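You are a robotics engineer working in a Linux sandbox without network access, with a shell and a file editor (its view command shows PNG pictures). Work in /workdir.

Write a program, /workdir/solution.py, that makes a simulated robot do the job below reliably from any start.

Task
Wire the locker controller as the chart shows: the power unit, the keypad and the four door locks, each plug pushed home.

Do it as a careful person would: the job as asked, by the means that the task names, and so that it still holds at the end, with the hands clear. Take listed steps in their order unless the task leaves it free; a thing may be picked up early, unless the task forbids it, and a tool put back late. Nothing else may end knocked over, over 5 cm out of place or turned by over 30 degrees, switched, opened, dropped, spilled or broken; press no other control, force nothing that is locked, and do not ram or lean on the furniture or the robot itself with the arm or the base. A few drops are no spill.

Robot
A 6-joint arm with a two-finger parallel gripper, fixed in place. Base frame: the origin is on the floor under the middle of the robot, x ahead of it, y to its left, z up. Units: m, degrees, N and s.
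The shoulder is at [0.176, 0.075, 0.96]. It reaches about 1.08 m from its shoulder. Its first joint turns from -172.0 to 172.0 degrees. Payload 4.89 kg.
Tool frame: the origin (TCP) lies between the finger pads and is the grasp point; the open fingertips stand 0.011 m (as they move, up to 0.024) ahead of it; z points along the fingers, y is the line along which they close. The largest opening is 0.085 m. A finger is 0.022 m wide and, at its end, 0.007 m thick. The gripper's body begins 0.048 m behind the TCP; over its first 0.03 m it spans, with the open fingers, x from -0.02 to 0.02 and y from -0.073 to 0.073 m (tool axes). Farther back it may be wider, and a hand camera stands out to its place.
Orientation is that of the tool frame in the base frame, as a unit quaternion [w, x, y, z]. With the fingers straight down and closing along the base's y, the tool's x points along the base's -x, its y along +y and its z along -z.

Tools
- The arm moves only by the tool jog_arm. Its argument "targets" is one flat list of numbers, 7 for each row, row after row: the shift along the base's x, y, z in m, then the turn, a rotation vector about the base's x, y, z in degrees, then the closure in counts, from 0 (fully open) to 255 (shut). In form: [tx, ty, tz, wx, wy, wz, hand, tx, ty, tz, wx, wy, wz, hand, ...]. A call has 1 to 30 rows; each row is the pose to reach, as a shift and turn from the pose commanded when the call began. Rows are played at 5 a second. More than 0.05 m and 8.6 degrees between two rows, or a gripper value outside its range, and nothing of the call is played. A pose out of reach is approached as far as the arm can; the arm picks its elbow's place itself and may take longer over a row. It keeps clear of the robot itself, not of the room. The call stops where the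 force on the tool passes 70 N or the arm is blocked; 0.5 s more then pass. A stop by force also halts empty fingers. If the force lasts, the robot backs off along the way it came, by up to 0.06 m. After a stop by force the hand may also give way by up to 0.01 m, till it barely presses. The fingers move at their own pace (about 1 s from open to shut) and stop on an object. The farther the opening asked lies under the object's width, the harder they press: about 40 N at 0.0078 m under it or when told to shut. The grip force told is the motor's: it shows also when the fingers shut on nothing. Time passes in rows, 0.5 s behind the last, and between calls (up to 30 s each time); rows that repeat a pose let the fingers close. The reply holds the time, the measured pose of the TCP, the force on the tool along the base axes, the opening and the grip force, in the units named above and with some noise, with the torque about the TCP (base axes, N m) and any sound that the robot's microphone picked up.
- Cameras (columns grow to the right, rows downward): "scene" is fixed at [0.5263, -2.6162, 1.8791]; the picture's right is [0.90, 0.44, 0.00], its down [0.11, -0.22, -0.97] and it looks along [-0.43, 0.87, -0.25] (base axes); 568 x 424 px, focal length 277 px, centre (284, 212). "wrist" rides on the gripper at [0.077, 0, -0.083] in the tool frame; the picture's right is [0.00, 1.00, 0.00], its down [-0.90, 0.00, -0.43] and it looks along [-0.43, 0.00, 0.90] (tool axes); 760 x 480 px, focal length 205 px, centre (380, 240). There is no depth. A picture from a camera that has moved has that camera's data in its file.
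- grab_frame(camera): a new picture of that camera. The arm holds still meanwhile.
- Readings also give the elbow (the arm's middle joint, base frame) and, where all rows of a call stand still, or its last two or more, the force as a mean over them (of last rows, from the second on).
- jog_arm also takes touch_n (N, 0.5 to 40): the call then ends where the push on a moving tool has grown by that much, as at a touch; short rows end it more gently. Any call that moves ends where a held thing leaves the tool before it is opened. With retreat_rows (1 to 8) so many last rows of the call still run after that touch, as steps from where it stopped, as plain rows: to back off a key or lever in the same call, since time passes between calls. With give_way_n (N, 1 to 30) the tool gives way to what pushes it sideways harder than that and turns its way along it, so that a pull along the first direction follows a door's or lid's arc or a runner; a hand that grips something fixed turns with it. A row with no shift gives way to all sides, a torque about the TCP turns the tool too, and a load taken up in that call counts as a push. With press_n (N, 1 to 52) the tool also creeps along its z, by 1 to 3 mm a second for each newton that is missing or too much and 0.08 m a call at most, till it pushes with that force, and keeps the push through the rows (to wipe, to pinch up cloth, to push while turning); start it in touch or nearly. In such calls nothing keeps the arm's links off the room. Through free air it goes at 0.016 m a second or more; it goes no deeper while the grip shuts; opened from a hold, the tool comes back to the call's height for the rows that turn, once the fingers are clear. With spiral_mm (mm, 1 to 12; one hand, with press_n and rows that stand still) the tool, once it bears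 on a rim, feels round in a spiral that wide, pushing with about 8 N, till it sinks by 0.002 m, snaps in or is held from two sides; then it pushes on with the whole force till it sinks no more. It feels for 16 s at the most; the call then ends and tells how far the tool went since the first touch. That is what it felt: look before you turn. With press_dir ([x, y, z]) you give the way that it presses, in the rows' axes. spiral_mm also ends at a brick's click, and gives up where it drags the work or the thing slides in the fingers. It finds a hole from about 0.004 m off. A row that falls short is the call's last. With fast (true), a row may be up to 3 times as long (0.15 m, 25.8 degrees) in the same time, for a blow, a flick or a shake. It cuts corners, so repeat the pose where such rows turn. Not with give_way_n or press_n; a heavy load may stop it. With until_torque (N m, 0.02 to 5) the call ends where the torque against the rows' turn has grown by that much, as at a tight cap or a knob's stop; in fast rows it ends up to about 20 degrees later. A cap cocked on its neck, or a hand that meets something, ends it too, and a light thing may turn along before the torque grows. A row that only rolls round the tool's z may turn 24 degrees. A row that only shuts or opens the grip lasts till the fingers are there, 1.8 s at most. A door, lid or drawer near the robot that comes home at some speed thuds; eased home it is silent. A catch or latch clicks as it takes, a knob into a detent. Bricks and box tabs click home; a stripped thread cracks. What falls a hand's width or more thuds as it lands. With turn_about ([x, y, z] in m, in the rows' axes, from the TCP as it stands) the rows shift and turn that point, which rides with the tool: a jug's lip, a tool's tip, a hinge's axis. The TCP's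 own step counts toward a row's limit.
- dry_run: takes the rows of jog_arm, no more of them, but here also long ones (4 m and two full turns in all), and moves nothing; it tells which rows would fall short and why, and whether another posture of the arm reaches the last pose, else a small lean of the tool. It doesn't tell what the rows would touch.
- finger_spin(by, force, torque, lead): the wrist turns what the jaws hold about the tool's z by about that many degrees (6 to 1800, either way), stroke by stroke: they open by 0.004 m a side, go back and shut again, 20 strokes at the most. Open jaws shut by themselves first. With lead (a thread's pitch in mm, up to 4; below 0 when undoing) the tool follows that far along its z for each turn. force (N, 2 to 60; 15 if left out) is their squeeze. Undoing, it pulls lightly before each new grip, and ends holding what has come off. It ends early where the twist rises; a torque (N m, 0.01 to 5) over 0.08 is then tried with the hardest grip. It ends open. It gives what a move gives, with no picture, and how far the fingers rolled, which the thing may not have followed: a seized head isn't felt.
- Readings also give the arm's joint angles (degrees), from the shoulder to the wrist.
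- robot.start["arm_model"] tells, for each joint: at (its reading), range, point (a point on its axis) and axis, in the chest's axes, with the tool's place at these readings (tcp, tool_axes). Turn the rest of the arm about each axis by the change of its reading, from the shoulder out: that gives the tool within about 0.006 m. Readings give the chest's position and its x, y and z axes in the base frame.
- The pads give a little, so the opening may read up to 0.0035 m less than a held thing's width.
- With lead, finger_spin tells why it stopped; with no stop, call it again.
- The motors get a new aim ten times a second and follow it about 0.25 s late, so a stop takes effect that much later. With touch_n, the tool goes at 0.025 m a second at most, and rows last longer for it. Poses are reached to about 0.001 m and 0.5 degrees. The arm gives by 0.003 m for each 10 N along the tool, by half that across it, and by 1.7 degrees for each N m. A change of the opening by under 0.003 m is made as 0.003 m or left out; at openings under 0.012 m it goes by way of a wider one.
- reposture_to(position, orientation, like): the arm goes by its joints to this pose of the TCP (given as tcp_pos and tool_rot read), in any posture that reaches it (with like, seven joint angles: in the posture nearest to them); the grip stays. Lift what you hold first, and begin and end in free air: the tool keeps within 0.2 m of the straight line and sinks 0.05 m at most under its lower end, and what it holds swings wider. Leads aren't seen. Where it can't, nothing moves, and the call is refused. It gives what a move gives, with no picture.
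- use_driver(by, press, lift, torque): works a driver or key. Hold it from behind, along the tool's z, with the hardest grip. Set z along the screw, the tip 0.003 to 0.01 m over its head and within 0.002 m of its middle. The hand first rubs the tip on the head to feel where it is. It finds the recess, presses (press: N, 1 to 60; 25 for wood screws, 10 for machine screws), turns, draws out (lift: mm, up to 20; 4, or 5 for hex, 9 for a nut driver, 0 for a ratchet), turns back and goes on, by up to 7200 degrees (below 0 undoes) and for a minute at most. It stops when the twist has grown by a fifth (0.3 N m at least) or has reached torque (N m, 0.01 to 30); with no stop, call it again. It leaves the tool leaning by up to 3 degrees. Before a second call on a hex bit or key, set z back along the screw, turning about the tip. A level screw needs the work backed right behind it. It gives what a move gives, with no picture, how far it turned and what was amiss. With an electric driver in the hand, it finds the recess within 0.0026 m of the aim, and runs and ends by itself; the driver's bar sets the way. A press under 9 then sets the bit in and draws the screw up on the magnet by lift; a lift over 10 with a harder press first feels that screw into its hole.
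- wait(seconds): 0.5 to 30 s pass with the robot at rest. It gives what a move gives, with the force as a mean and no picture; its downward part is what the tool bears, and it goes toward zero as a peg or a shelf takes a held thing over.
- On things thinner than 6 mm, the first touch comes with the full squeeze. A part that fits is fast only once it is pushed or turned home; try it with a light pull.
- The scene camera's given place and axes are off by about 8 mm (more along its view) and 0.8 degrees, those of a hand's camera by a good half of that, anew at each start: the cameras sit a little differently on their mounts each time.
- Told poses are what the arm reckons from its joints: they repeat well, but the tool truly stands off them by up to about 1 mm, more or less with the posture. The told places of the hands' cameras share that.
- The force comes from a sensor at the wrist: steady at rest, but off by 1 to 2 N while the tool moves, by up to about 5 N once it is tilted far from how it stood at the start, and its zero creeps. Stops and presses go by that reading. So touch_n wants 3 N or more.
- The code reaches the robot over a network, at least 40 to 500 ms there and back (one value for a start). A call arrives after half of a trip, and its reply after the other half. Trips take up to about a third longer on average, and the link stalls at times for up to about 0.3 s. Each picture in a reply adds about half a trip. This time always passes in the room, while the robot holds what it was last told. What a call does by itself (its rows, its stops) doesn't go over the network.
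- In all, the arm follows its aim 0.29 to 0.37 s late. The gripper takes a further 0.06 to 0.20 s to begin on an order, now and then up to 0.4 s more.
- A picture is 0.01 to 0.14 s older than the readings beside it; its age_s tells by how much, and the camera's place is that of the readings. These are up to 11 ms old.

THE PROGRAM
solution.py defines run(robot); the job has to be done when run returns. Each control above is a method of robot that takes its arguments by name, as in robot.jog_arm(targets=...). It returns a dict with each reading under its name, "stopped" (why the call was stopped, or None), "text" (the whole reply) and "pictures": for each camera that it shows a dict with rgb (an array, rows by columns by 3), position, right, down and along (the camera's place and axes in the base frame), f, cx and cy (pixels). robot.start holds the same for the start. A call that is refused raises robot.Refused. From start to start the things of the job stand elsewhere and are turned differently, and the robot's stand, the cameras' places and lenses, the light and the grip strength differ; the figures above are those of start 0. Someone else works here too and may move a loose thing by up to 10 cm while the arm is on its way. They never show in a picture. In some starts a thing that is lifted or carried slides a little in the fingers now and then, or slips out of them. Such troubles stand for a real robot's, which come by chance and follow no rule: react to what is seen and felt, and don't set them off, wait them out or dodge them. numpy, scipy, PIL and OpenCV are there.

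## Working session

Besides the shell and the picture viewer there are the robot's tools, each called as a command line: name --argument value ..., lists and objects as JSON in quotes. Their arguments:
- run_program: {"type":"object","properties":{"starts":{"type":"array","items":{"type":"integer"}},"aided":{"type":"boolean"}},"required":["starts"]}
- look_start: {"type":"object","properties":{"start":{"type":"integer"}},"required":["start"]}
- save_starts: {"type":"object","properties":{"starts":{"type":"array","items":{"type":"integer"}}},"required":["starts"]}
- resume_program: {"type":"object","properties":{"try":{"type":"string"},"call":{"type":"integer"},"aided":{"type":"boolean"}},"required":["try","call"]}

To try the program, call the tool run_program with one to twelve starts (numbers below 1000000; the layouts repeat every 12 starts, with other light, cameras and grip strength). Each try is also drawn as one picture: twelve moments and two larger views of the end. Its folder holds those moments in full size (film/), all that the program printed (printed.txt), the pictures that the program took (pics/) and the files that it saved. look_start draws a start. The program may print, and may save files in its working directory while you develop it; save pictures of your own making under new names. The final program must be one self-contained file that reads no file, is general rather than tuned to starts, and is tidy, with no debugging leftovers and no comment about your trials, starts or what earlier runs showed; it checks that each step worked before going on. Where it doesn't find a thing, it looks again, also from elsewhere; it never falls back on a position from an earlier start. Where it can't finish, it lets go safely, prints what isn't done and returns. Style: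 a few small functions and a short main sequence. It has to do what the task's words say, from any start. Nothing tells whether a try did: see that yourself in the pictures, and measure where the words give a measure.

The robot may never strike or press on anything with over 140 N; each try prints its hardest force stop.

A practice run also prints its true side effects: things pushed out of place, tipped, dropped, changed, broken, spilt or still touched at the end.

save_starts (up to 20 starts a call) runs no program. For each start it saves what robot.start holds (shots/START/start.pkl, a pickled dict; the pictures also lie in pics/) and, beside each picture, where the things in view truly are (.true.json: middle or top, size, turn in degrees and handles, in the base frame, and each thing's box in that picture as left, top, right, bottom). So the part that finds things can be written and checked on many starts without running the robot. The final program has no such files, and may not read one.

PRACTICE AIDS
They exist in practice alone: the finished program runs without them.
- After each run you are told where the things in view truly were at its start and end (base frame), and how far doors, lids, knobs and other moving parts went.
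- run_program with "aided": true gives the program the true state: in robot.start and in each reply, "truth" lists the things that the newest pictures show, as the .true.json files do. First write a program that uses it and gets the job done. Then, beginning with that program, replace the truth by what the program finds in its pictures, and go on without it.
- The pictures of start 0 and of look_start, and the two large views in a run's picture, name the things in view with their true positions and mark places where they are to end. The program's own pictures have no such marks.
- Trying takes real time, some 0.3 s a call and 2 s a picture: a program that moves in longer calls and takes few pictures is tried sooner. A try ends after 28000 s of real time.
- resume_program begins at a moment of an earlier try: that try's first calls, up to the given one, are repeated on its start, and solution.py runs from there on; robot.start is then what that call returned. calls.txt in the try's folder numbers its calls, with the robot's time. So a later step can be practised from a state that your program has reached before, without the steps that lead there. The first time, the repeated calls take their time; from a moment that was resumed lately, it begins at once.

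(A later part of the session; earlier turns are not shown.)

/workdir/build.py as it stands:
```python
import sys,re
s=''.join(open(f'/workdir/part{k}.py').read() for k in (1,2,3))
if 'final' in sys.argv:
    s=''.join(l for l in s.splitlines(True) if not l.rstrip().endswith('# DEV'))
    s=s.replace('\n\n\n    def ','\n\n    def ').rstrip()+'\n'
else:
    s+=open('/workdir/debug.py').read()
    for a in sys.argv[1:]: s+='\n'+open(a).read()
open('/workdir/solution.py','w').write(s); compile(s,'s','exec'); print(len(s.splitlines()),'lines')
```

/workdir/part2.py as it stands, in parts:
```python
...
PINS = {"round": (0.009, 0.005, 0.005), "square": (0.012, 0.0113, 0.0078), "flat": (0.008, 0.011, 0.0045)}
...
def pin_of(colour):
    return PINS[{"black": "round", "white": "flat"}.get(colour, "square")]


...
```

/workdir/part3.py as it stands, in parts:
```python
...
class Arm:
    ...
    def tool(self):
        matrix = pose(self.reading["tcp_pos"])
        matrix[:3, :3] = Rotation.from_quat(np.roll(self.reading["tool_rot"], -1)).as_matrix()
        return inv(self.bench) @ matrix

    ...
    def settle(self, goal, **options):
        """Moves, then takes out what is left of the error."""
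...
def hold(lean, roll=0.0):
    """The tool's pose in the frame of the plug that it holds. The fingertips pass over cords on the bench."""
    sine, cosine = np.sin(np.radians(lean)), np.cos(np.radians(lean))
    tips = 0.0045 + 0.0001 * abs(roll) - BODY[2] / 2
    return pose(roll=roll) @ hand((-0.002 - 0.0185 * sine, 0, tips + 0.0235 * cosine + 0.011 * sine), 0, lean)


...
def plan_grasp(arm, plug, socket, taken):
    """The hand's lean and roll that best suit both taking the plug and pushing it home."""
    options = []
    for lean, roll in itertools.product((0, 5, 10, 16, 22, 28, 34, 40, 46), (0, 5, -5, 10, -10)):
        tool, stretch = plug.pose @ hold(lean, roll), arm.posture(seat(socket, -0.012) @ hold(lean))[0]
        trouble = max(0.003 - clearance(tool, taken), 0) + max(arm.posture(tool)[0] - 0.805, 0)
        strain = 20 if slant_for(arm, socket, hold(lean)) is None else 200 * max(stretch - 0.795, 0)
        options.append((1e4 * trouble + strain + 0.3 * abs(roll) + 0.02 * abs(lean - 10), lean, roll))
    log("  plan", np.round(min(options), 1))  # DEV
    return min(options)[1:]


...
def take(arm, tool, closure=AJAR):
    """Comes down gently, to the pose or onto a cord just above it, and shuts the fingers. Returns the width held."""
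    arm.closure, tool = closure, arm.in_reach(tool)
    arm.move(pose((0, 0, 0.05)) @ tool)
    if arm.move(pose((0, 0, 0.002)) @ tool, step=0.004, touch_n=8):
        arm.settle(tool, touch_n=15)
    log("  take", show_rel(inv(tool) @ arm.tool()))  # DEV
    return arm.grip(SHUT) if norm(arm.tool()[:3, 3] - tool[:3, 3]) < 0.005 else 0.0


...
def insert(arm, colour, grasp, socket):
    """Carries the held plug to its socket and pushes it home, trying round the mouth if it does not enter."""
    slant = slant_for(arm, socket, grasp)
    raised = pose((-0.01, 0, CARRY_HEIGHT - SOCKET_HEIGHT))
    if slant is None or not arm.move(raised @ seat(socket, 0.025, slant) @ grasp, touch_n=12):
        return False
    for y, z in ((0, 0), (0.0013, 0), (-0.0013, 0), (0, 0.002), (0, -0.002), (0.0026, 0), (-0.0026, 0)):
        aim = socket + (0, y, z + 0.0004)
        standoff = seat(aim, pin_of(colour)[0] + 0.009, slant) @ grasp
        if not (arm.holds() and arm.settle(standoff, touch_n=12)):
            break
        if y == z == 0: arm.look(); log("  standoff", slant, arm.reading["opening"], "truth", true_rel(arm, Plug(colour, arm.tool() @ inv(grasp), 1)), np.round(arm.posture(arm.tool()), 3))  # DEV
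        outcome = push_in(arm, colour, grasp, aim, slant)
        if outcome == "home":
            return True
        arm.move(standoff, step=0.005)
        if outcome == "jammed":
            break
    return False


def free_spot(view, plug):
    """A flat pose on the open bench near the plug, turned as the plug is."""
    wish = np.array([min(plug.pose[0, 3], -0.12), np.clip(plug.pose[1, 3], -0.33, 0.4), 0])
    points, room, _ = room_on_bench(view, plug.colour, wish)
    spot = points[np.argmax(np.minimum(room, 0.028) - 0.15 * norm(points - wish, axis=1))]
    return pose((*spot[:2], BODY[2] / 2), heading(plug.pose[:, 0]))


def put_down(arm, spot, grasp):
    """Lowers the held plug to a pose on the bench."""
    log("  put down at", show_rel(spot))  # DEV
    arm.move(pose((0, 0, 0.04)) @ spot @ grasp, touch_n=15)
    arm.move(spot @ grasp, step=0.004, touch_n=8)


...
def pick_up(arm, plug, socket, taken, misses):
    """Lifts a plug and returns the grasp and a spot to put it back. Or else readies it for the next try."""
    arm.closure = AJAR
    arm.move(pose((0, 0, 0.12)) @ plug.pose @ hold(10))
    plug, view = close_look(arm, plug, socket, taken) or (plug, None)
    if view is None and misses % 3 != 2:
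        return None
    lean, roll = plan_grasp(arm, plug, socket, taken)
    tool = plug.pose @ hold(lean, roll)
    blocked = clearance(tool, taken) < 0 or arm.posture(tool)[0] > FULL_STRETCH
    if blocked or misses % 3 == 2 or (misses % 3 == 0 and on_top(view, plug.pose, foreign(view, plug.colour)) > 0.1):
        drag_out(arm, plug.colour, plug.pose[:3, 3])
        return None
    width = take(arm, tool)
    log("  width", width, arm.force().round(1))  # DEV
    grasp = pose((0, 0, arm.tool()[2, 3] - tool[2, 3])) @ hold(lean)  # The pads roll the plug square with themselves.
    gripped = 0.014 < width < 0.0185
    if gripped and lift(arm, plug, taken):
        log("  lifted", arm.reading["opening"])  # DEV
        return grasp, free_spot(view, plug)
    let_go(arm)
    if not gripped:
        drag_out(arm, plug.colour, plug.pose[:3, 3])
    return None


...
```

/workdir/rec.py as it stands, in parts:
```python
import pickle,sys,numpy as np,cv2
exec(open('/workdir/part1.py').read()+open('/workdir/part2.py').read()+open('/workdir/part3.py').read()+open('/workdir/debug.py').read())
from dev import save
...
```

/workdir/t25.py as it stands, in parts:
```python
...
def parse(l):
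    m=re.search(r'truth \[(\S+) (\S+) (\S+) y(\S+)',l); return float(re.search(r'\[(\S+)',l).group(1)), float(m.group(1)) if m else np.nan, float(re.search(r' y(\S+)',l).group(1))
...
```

View /workdir/pics/m.png

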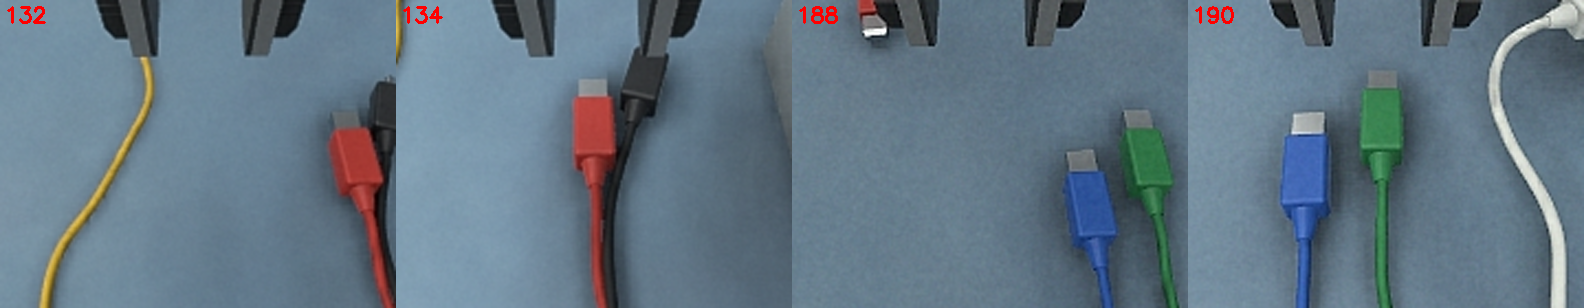

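```bash
cd /workdir && python3 - <<'EOF'
s=open('part3.py').read()
def rep(o,n):
    global s
    assert s.count(o)==1,o
    s=s.replace(o,n)
rep('''"""Comes down gently, to the pose or onto a cord just above it, and shuts the fingers. Returns the width held."""''','''"""Comes down gently and shuts the fingers, unless one has landed on something. Returns the width held."""''')
rep("arm.settle(tool, touch_n=15)","arm.settle(tool, touch_n=6)")
rep("if norm(arm.tool()[:3, 3] - tool[:3, 3]) < 0.005 else 0.0","if arm.tool()[2, 3] - tool[2, 3] < 0.0012 else 0.0")
rep("(0, -0.002), (0.0026, 0), (-0.0026, 0)):","(0, -0.002), (0.0026, 0), (-0.0026, 0), (0, -0.004)):")
rep('''hold(lean)  # The pads roll the plug square with themselves.''','hold(lean)')
rep('''        return grasp, free_spot(view, plug)
''','''        if roll == 0 or pin_of(plug.colour) == PINS["round"]:
            return grasp, free_spot(view, plug)
        put_down(arm, free_spot(view, plug), grasp)  # A rolled hand holds a keyed pin askew.
''')
open('part3.py','w').write(s)
EOF
python3 build.py; awk 'length>120 && !/# DEV/' part3.py; grep -h "  take" runs/054*/log.txt | awk '{print $4}' | sort -n | uniq -c | tr '\n' ' '
```

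```text
1058 lines
      1 -10.3       1 -7.4       1 -3.9       1 -2.8       3 -0.8       2 -0.7       2 -0.6       4 -0.5       9 -0.4      11 -0.3      14 -0.2      17 -0.1      10 -0.0      10 0.0      19 0.1      17 0.2      11 0.3      12 0.4       5 0.5       2 0.6       3 0.7       1 0.9       1 1.0 
```

run_program --starts '[73100,73105,73107,400,401,402,403,405,406,407,408,410]' --aided true

```text
start 73100: the program ran to its end; ended at 880 s after 459 calls; force stops 0; side effects: none; picture: runs/055_start73100/film.png
truly, at the start (base frame, m): black lead middle [0.819, -0.228, 0.743]; black plug middle [0.942, -0.089, 0.747], turned -42.0 degrees; black plug middle [0.695, -0.366, 0.747], turned 138.0 degrees; white lead middle [0.411, -0.606, 0.743]; white plug middle [0.568, -0.507, 0.747], turned -58.0 degrees; white plug middle [0.253, -0.702, 0.747], turned 122.0 degrees; red lead middle [0.72, -0.297, 0.743]; red plug middle [0.846, -0.158, 0.747], turned -42.0 degrees; red plug middle [0.592, -0.435, 0.747], turned 138.0 degrees; yellow lead middle [0.734, -0.114, 0.743]; yellow plug middle [0.871, 0.014, 0.747], turned -47.0 degrees; yellow plug middle [0.596, -0.24, 0.747], turned 133.0 degrees; green lead middle [0.39, -0.474, 0.744]; green plug middle [0.477, -0.307, 0.747], turned -25.0 degrees; green plug middle [0.272, -0.617, 0.747], turned 133.0 degrees; blue lead middle [0.373, -0.436, 0.743]
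truly, at the end (base frame, m): black lead middle [0.75, -0.262, 0.76]; black plug middle [0.895, -0.202, 0.772], turned -135.0 degrees; black plug middle [0.69, -0.407, 0.772], turned -136.0 degrees; white lead middle [0.403, -0.608, 0.76]; white plug middle [0.548, -0.548, 0.772], turned -135.0 degrees; white plug middle [0.343, -0.753, 0.772], turned -136.0 degrees; red lead middle [0.608, -0.378, 0.755]; red plug middle [0.751, -0.348, 0.772], turned -135.0 degrees; red plug middle [0.578, -0.521, 0.772], turned -135.0 degrees; yellow lead middle [0.669, -0.319, 0.759]; yellow plug middle [0.815, -0.285, 0.772], turned -135.0 degrees; green lead middle [0.461, -0.528, 0.757]; green plug middle [0.606, -0.493, 0.772], turned -135.0 degrees; green plug middle [0.426, -0.673, 0.772], turned -136.0 degrees; blue lead middle [0.519, -0.465, 0.757]; blue plug middle [0.49, -0.61, 0.772], turned -135.0 degrees
failures 2
All twelve plugs are home.

start 73105: the program ran to its end; ended at 884 s after 462 calls; force stops 0; side effects: none; picture: runs/055_start73105/film.png
truly, at the start (base frame, m): black lead middle [0.568, 0.297, 0.743]; black plug middle [0.422, 0.412, 0.747], turned 51.0 degrees; black plug middle [0.712, 0.18, 0.747], turned -129.0 degrees; white lead middle [0.89, -0.011, 0.743]; white plug middle [0.787, 0.143, 0.747], turned 33.0 degrees; white plug middle [0.991, -0.167, 0.747], turned -147.0 degrees; red lead middle [0.484, 0.278, 0.743]; red plug middle [0.361, 0.421, 0.747], turned 41.0 degrees; red plug middle [0.605, 0.135, 0.747], turned -139.0 degrees; yellow lead middle [0.491, 0.154, 0.743]; yellow plug middle [0.361, 0.289, 0.747], turned 44.0 degrees; yellow plug middle [0.62, 0.018, 0.747], turned -136.0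 degrees; green lead middle [0.876, -0.078, 0.743]; green plug middle [0.771, 0.077, 0.747], turned 34.0 degrees; green plug middle [0.979, -0.235, 0.747], turned -146.0 degrees; blue lead middle [0.903, -0.168, 0.743]
truly, at the end (base frame, m): black plug middle [0.725, 0.23, 0.772], turned -46.0 degrees; white lead middle [0.926, -0.057, 0.76]; white plug middle [0.867, 0.088, 0.772], turned -44.0 degrees; white plug middle [1.071, -0.116, 0.772], turned -46.0 degrees; red lead middle [0.638, 0.209, 0.758]; red plug middle [0.783, 0.175, 0.772], turned -45.0 degrees; yellow lead middle [0.695, 0.147, 0.759]; yellow plug middle [0.84, 0.118, 0.772], turned -45.0 degrees; green lead middle [0.785, 0.059, 0.754]; green plug middle [0.755, 0.203, 0.772], turned -45.0 degrees; green plug middle [0.928, 0.03, 0.772], turned -45.0 degrees; blue lead middle [0.846, 0.001, 0.756]; blue plug middle [0.811, 0.147, 0.772], turned -44.0 degrees; blue plug middle [0.992, -0.034, 0.772], turned -45.0 degrees; wiring chart middle [1.024, 0.304, 0.873], turned -43.0 degrees
failures 2
All twelve plugs are home.

start 73107: the program ran to its end; ended at 1020 s after 488 calls; force stops 0; side effects: none; picture: runs/055_start73107/film.png
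truly, at the start (base frame, m): black lead middle [0.607, 0.348, 0.743]; black plug middle [0.498, 0.497, 0.747], turned 36.0 degrees; red lead middle [0.536, 0.273, 0.743]; red plug middle [0.426, 0.425, 0.747], turned 35.0 degrees; red plug middle [0.643, 0.119, 0.747], turned -145.0 degrees; yellow lead middle [0.465, 0.325, 0.743]; yellow plug middle [0.373, 0.488, 0.747], turned 31.0 degrees; yellow plug middle [0.566, 0.167, 0.747], turned -149.0 degrees; blue lead middle [0.883, -0.107, 0.743]; blue plug middle [0.79, 0.056, 0.747], turned 29.0 degrees; blue plug middle [0.973, -0.271, 0.747], turned -151.0 degrees
truly, at the end (base frame, m): black lead middle [0.58, 0.36, 0.76]; black plug middle [0.725, 0.301, 0.772], turned -45.0 degrees; white lead middle [0.926, 0.014, 0.76]; white plug middle [0.867, 0.159, 0.772], turned -45.0 degrees; white plug middle [1.072, -0.046, 0.772], turned -46.0 degrees; red lead middle [0.695, 0.217, 0.76]; red plug middle [0.84, 0.189, 0.772], turned -46.0 degrees; yellow lead middle [0.637, 0.28, 0.757]; yellow plug middle [0.783, 0.246, 0.772], turned -45.0 degrees; green lead middle [0.784, 0.131, 0.755]; green plug middle [0.755, 0.274, 0.772], turned -45.0 degrees; green plug middle [0.928, 0.101, 0.772], turned -45.0 degrees; blue lead middle [0.845, 0.072, 0.759]; blue plug middle [0.811, 0.217, 0.772], turned -45.0 degrees; blue plug middle [0.992, 0.037, 0.772], turned -45.0 degrees
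failures 3
All twelve plugs are home.

start 400: the program ran to its end; ended at 1066 s after 466 calls; force stops 0; side effects: none; picture: runs/055_start400/film.png
truly, at the start (base frame, m): black lead middle [0.603, 0.325, 0.743]; black plug middle [0.467, 0.452, 0.747], turned 47.0 degrees; black plug middle [0.737, 0.197, 0.747], turned -133.0 degrees; white lead middle [0.917, -0.001, 0.743]; white plug middle [0.781, 0.126, 0.747], turned 46.0 degrees; white plug middle [1.051, -0.13, 0.747], turned -134.0 degrees; red lead middle [0.561, 0.221, 0.743]; red plug middle [0.399, 0.317, 0.747], turned 59.0 degrees; red plug middle [0.72, 0.123, 0.747], turned -121.0 degrees; yellow lead middle [0.406, 0.292, 0.743]; yellow plug middle [0.519, 0.142, 0.747], turned -145.0 degrees; green lead middle [0.806, 0.059, 0.743]; green plug middle [0.663, 0.18, 0.747], turned 50.0 degrees; green plug middle [0.949, -0.062, 0.747], turned -128.0 degrees; blue plug middle [0.733, -0.042, 0.747], turned 53.0 degrees
truly, at the end (base frame, m): black plug middle [0.69, 0.266, 0.772], turned -46.0 degrees; white lead middle [0.887, -0.019, 0.76]; white plug middle [0.831, 0.123, 0.772], turned -43.0 degrees; white plug middle [1.036, -0.081, 0.772], turned -45.0 degrees; red lead middle [0.66, 0.183, 0.756]; red plug middle [0.804, 0.154, 0.772], turned -46.0 degrees; yellow lead middle [0.601, 0.244, 0.759]; yellow plug middle [0.748, 0.21, 0.772], turned -45.0 degrees; green lead middle [0.749, 0.094, 0.755]; green plug middle [0.72, 0.238, 0.772], turned -44.0 degrees; green plug middle [0.893, 0.065, 0.772], turned -45.0 degrees; blue lead middle [0.81, 0.036, 0.759]; blue plug middle [0.776, 0.182, 0.772], turned -45.0 degrees; blue plug middle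 [0.956, 0.002, 0.772], turned -46.0 degrees
failures 2
All twelve plugs are home.

start 401: the program ran to its end; ended at 816 s after 404 calls; force stops 0; side effects: none; picture: runs/055_start401/film.png
truly, at the start (base frame, m): black lead middle [0.577, 0.275, 0.743]; black plug middle [0.434, 0.392, 0.747], turned 50.0 degrees; black plug middle [0.72, 0.155, 0.747], turned -130.0 degrees; white lead middle [0.784, 0.062, 0.743]; white plug middle [0.63, 0.16, 0.747], turned 62.0 degrees; white plug middle [0.934, -0.045, 0.747], turned -125.0 degrees; red lead middle [0.418, 0.283, 0.743]; red plug middle [0.555, 0.156, 0.747], turned -133.0 degrees; yellow lead middle [0.393, 0.217, 0.743]; yellow plug middle [0.517, 0.077, 0.747], turned -138.0 degrees; green lead middle [0.857, -0.027, 0.743]; green plug middle [0.7, 0.067, 0.747], turned 65.0 degrees; green plug middle [1.012, -0.128, 0.747], turned -122.0 degrees; blue lead middle [0.663, -0.018, 0.743]; blue plug middle [0.539, 0.123, 0.747], turned 41.0 degrees; blue plug middle [0.786, -0.159, 0.747], turned -139.0 degrees
truly, at the end (base frame, m): white lead middle [0.856, 0.014, 0.76]; white plug middle [0.796, 0.159, 0.772], turned -45.0 degrees; white plug middle [1.001, -0.046, 0.772], turned -46.0 degrees; red plug middle [0.712, 0.246, 0.772], turned -45.0 degrees; yellow lead middle [0.624, 0.217, 0.759]; yellow plug middle [0.769, 0.189, 0.772], turned -45.0 degrees; green lead middle [0.776, 0.072, 0.756]; green plug middle [0.741, 0.217, 0.772], turned -45.0 degrees; green plug middle [0.921, 0.037, 0.772], turned -46.0 degrees; blue lead middle [0.713, 0.13, 0.757]; blue plug middle [0.857, 0.101, 0.772], turned -45.0 degrees
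failures 0
All twelve plugs are home.

start 402: the program ran to its end; ended at 918 s after 462 calls; force stops 0; side effects: none; picture: runs/055_start402/film.png
truly, at the start (base frame, m): black lead middle [0.554, 0.382, 0.743]; black plug middle [0.402, 0.488, 0.747], turned 55.0 degrees; black plug middle [0.705, 0.274, 0.747], turned -125.0 degrees; white lead middle [0.785, 0.089, 0.743]; white plug middle [0.668, 0.233, 0.747], turned 38.0 degrees; red lead middle [0.474, 0.288, 0.743]; red plug middle [0.337, 0.416, 0.747], turned 47.0 degrees; red plug middle [0.609, 0.158, 0.747], turned -133.0 degrees; yellow lead middle [0.394, 0.293, 0.743]; yellow plug middle [0.262, 0.427, 0.747], turned 44.0 degrees; yellow plug middle [0.524, 0.158, 0.747], turned -136.0 degrees; green lead middle [0.77, 0.043, 0.743]; green plug middle [0.651, 0.188, 0.747], turned 39.0 degrees; blue plug middle [0.707, 0.04, 0.747], turned 58.0 degrees
truly, at the end (base frame, m): black plug middle [0.69, 0.336, 0.772], turned -45.0 degrees; white lead middle [0.891, 0.049, 0.761]; white plug middle [0.831, 0.194, 0.772], turned -44.0 degrees; white plug middle [1.036, -0.01, 0.772], turned -45.0 degrees; red lead middle [0.66, 0.253, 0.756]; red plug middle [0.804, 0.224, 0.772], turned -46.0 degrees; yellow lead middle [0.602, 0.315, 0.759]; yellow plug middle [0.748, 0.281, 0.772], turned -45.0 degrees; green lead middle [0.749, 0.165, 0.756]; green plug middle [0.719, 0.309, 0.772], turned -45.0 degrees; green plug middle [0.893, 0.136, 0.772], turned -45.0 degrees; blue lead middle [0.81, 0.107, 0.759]; blue plug middle [0.776, 0.253, 0.772], turned -45.0 degrees; blue plug middle [0.956, 0.072, 0.772], turned -45.0 degrees
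failures 1
All twelve plugs are home.

start 403: the program ran to its end; ended at 809 s after 409 calls; force stops 0; side effects: none; picture: runs/055_start403/film.png
truly, at the start (base frame, m): black lead middle [0.544, 0.385, 0.743]; black plug middle [0.428, 0.529, 0.747], turned 38.0 degrees; red lead middle [0.532, 0.27, 0.743]; red plug middle [0.381, 0.383, 0.747], turned 53.0 degrees; red plug middle [0.68, 0.156, 0.747], turned -127.0 degrees; yellow lead middle [0.466, 0.391, 0.744]; yellow plug middle [0.3, 0.477, 0.747], turned 62.0 degrees; yellow plug middle [0.638, 0.317, 0.748], turned -109.0 degrees
truly, at the end (base frame, m): black lead middle [0.58, 0.361, 0.759]; black plug middle [0.725, 0.301, 0.772], turned -46.0 degrees; white lead middle [0.927, 0.014, 0.76]; white plug middle [0.867, 0.159, 0.772], turned -44.0 degrees; white plug middle [1.071, -0.046, 0.772], turned -46.0 degrees; red lead middle [0.696, 0.217, 0.759]; red plug middle [0.84, 0.189, 0.772], turned -45.0 degrees; yellow lead middle [0.638, 0.281, 0.756]; yellow plug middle [0.783, 0.246, 0.772], turned -46.0 degrees; green lead middle [0.784, 0.129, 0.757]; green plug middle [0.755, 0.274, 0.772], turned -45.0 degrees; green plug middle [0.928, 0.101, 0.772], turned -45.0 degrees; blue lead middle [0.846, 0.072, 0.756]; blue plug middle [0.811, 0.217, 0.772], turned -45.0 degrees; blue plug middle [0.992, 0.037, 0.772], turned -45.0 degrees; wiring chart middle [1.015, 0.388, 0.873], turned -47.0 degrees
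failures 0
All twelve plugs are home.

start 405: the program ran to its end; ended at 810 s after 426 calls; force stops 0; side effects: none; picture: runs/055_start405/film.png
truly, at the start (base frame, m): black lead middle [0.542, 0.259, 0.744]; black plug middle [0.398, 0.375, 0.747], turned 51.0 degrees; black plug middle [0.684, 0.139, 0.747], turned -129.0 degrees; white lead middle [0.879, -0.041, 0.745]; white plug middle [0.726, 0.072, 0.747], turned 49.0 degrees; white plug middle [1.006, -0.171, 0.747], turned -131.0 degrees; red lead middle [0.582, 0.206, 0.743]; red plug middle [0.487, 0.368, 0.747], turned 30.0 degrees; red plug middle [0.674, 0.044, 0.747], turned -150.0 degrees; yellow lead middle [0.444, 0.239, 0.743]; yellow plug middle [0.295, 0.353, 0.747], turned 52.0 degrees; yellow plug middle [0.592, 0.124, 0.747], turned -128.0 degrees; green lead middle [0.886, -0.132, 0.743]; green plug middle [0.802, 0.035, 0.747], turned 26.0 degrees; blue lead middle [0.771, -0.098, 0.743]; blue plug middle [0.622, 0.015, 0.747], turned 53.0 degrees
truly, at the end (base frame, m): black lead middle [0.544, 0.254, 0.762]; black plug middle [0.485, 0.4, 0.772], turned -45.0 degrees; black plug middle [0.69, 0.195, 0.772], turned -46.0 degrees; white lead middle [0.888, -0.092, 0.76]; white plug middle [0.831, 0.053, 0.772], turned -44.0 degrees; white plug middle [1.036, -0.152, 0.772], turned -46.0 degrees; red lead middle [0.661, 0.112, 0.755]; red plug middle [0.631, 0.256, 0.772], turned -45.0 degrees; red plug middle [0.804, 0.083, 0.772], turned -45.0 degrees; yellow lead middle [0.601, 0.174, 0.758]; yellow plug middle [0.568, 0.32, 0.772], turned -45.0 degrees; yellow plug middle [0.748, 0.14, 0.772], turned -45.0 degrees; green lead middle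 [0.814, -0.033, 0.754]; green plug middle [0.776, 0.111, 0.772], turned -45.0 degrees; green plug middle [0.956, -0.069, 0.772], turned -45.0 degrees; blue lead middle [0.748, 0.023, 0.761]
failures 1
All twelve plugs are home.

start 406: the program ran to its end; ended at 874 s after 415 calls; force stops 0; side effects: none; picture: runs/055_start406/film.png
truly, at the start (base frame, m): black lead middle [0.549, 0.37, 0.743]; black plug middle [0.42, 0.503, 0.747], turned 44.0 degrees; black plug middle [0.677, 0.235, 0.747], turned -136.0 degrees; white lead middle [0.842, -0.005, 0.743]; white plug middle [0.722, 0.135, 0.747], turned 40.0 degrees; white plug middle [0.962, -0.147, 0.747], turned -140.0 degrees; red lead middle [0.492, 0.305, 0.743]; red plug middle [0.359, 0.438, 0.747], turned 45.0 degrees; red plug middle [0.623, 0.172, 0.747], turned -135.0 degrees; yellow lead middle [0.401, 0.214, 0.743]; yellow plug middle [0.528, 0.077, 0.747], turned -137.0 degrees; green lead middle [0.908, -0.089, 0.745]; green plug middle [0.736, -0.008, 0.747], turned 57.0 degrees; green plug middle [1.051, -0.211, 0.747], turned -123.0 degrees; blue lead middle [0.816, -0.072, 0.743]; blue plug middle [0.707, 0.08, 0.747], turned 35.0 degrees
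truly, at the end (base frame, m): white lead middle [0.893, -0.021, 0.758]; white plug middle [0.831, 0.124, 0.772], turned -44.0 degrees; white plug middle [1.036, -0.081, 0.772], turned -45.0 degrees; red lead middle [0.603, 0.245, 0.756]; red plug middle [0.748, 0.21, 0.772], turned -45.0 degrees; yellow lead middle [0.66, 0.182, 0.759]; yellow plug middle [0.804, 0.154, 0.772], turned -45.0 degrees; green lead middle [0.826, 0.069, 0.758]; green plug middle [0.776, 0.182, 0.772], turned -45.0 degrees; green plug middle [0.956, 0.002, 0.772], turned -46.0 degrees; blue lead middle [0.748, 0.094, 0.756]; blue plug middle [0.72, 0.238, 0.772], turned -45.0 degrees; blue plug middle [0.893, 0.065, 0.772], turned -45.0 degrees
failures 0
All twelve plugs are home.

start 407: the program ran to its end; ended at 866 s after 400 calls; force stops 0; side effects: none; picture: runs/055_start407/film.png
truly, at the start (base frame, m): black lead middle [0.602, 0.292, 0.743]; black plug middle [0.466, 0.419, 0.747], turned 47.0 degrees; black plug middle [0.737, 0.165, 0.747], turned -133.0 degrees; white lead middle [0.79, 0.043, 0.743]; white plug middle [0.651, 0.165, 0.747], turned 48.0 degrees; white plug middle [0.928, -0.081, 0.747], turned -132.0 degrees; red lead middle [0.427, 0.344, 0.743]; red plug middle [0.526, 0.186, 0.747], turned -148.0 degrees; yellow lead middle [0.446, 0.148, 0.743]; yellow plug middle [0.316, 0.283, 0.747], turned 44.0 degrees; yellow plug middle [0.574, 0.011, 0.747], turned -136.0 degrees; green lead middle [0.909, -0.073, 0.743]; green plug middle [0.754, 0.032, 0.747], turned 57.0 degrees; green plug middle [1.069, -0.171, 0.747], turned -123.0 degrees; blue lead middle [0.808, -0.145, 0.743]; blue plug middle [0.671, -0.016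, 0.747], turned 46.0 degrees
truly, at the end (base frame, m): white lead middle [0.856, 0.013, 0.76]; white plug middle [0.796, 0.159, 0.772], turned -44.0 degrees; white plug middle [1.001, -0.046, 0.772], turned -45.0 degrees; red lead middle [0.568, 0.281, 0.756]; red plug middle [0.712, 0.246, 0.772], turned -45.0 degrees; yellow lead middle [0.624, 0.217, 0.759]; yellow plug middle [0.769, 0.189, 0.772], turned -45.0 degrees; green lead middle [0.776, 0.071, 0.756]; green plug middle [0.741, 0.217, 0.772], turned -45.0 degrees; green plug middle [0.921, 0.037, 0.772], turned -45.0 degrees; blue lead middle [0.713, 0.13, 0.757]; blue plug middle [0.684, 0.274, 0.772], turned -45.0 degrees; blue plug middle [0.857, 0.101, 0.772], turned -45.0 degrees; wiring chart middle [0.917, 0.376, 0.873], turned -53.0 degrees
failures 0
All twelve plugs are home.

start 408: the program ran to its end; ended at 841 s after 441 calls; force stops 0; side effects: none; picture: runs/055_start408/film.png
truly, at the start (base frame, m): black lead middle [0.532, 0.328, 0.743]; black plug middle [0.657, 0.19, 0.747], turned -137.0 degrees; white lead middle [0.9, -0.049, 0.743]; red lead middle [0.49, 0.295, 0.743]; red plug middle [0.624, 0.164, 0.747], turned -137.0 degrees; yellow lead middle [0.639, 0.191, 0.743]; yellow plug middle [0.483, 0.295, 0.747], turned 56.0 degrees; green lead middle [0.755, -0.088, 0.745]; green plug middle [0.641, 0.061, 0.747], turned 34.0 degrees; green plug middle [0.852, -0.249, 0.747], turned -146.0 degrees; blue lead middle [0.85, -0.154, 0.743]; blue plug middle [0.704, -0.036, 0.747], turned 51.0 degrees; blue plug middle [0.994, -0.273, 0.747], turned -129.0 degrees
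truly, at the end (base frame, m): black lead middle [0.583, 0.292, 0.759]; black plug middle [0.725, 0.23, 0.772], turned -46.0 degrees; white lead middle [0.926, -0.057, 0.76]; white plug middle [0.867, 0.089, 0.772], turned -45.0 degrees; white plug middle [1.071, -0.116, 0.772], turned -46.0 degrees; red lead middle [0.637, 0.21, 0.759]; red plug middle [0.783, 0.175, 0.772], turned -45.0 degrees; yellow lead middle [0.695, 0.148, 0.755]; yellow plug middle [0.84, 0.118, 0.772], turned -45.0 degrees; green lead middle [0.784, 0.058, 0.758]; green plug middle [0.755, 0.203, 0.772], turned -45.0 degrees; green plug middle [0.928, 0.03, 0.772], turned -45.0 degrees; blue lead middle [0.845, 0.001, 0.759]; blue plug middle [0.812, 0.147, 0.772], turned -45.0 degrees; blue plug middle [0.991, -0.034, 0.772], turned -46.0 degrees; wiring chart middle [1.027, 0.341, 0.873], turned -36.0 degrees
failures 1
All twelve plugs are home.

start 410: the program ran to its end; ended at 822 s after 410 calls; force stops 0; side effects: none; picture: runs/055_start410/film.png
truly, at the start (base frame, m): black lead middle [0.645, 0.34, 0.743]; black plug middle [0.52, 0.477, 0.747], turned 42.0 degrees; black plug middle [0.768, 0.201, 0.747], turned -138.0 degrees; white lead middle [0.925, -0.021, 0.743]; white plug middle [0.783, 0.098, 0.747], turned 50.0 degrees; red lead middle [0.513, 0.277, 0.743]; red plug middle [0.377, 0.407, 0.747], turned 46.0 degrees; red plug middle [0.647, 0.147, 0.747], turned -134.0 degrees; yellow lead middle [0.422, 0.33, 0.743]; yellow plug middle [0.558, 0.2, 0.747], turned -137.0 degrees; green lead middle [0.814, 0.013, 0.743]; green plug middle [0.704, 0.166, 0.747], turned 40.0 degrees; blue lead middle [0.882, -0.108, 0.743];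 blue plug middle [0.746, 0.021, 0.747], turned 46.0 degrees
truly, at the end (base frame, m): black plug middle [0.725, 0.301, 0.772], turned -45.0 degrees; white lead middle [0.926, 0.014, 0.761]; white plug middle [0.867, 0.159, 0.772], turned -45.0 degrees; white plug middle [1.071, -0.046, 0.772], turned -46.0 degrees; red lead middle [0.696, 0.218, 0.757]; red plug middle [0.84, 0.189, 0.772], turned -45.0 degrees; yellow lead middle [0.637, 0.28, 0.759]; yellow plug middle [0.783, 0.246, 0.772], turned -45.0 degrees; green lead middle [0.782, 0.127, 0.755]; green plug middle [0.755, 0.274, 0.772], turned -45.0 degrees; green plug middle [0.928, 0.101, 0.772], turned -45.0 degrees; blue lead middle [0.845, 0.072, 0.76]; blue plug middle [0.811, 0.217, 0.772], turned -45.0 degrees; blue plug middle [0.992, 0.037, 0.772], turned -45.0 degrees; wiring chart middle [1.058, 0.383, 0.873], turned -39.0 degrees
failures 0
All twelve plugs are home.
```

```bash
cd /workdir && python3 build.py final && wc solution.py && awk 'length>120' solution.py | wc -l && grep -n -i -E "log\(|DEV|debug|open\(|pickle|truth|TODO" solution.py; python3 -c "import ast;ast.parse(open('solution.py').read())"; python3 -m pyflakes solution.py
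```

```text
990 lines
  990  6076 48133 solution.py
0
26:SOCKET_HEIGHT, DEVICE_HEIGHT = 0.032, 0.050
96:# ---------------------------------------------------------------- devices and chart
100:    red, green, blue = np.moveaxis(np.log(cv2.GaussianBlur(rgb.astype(np.float32), (0, 0), 0.8) + 4), -1, 0)
126:            front = middle - inward * (LID[0] / 2 + 0.003) - (0, 0, DEVICE_HEIGHT)
264:    logs = np.log(cv2.GaussianBlur(view.rgb.astype(np.float32), (0, 0), 0.6) + 8)
661:    """How far the hand stays from the bench, the devices and the plugs in the taken sockets."""
664:    return np.min([z + 0.0015, np.maximum(-x, z - DEVICE_HEIGHT), *plugs])
python3.13: No module named pyflakes
```

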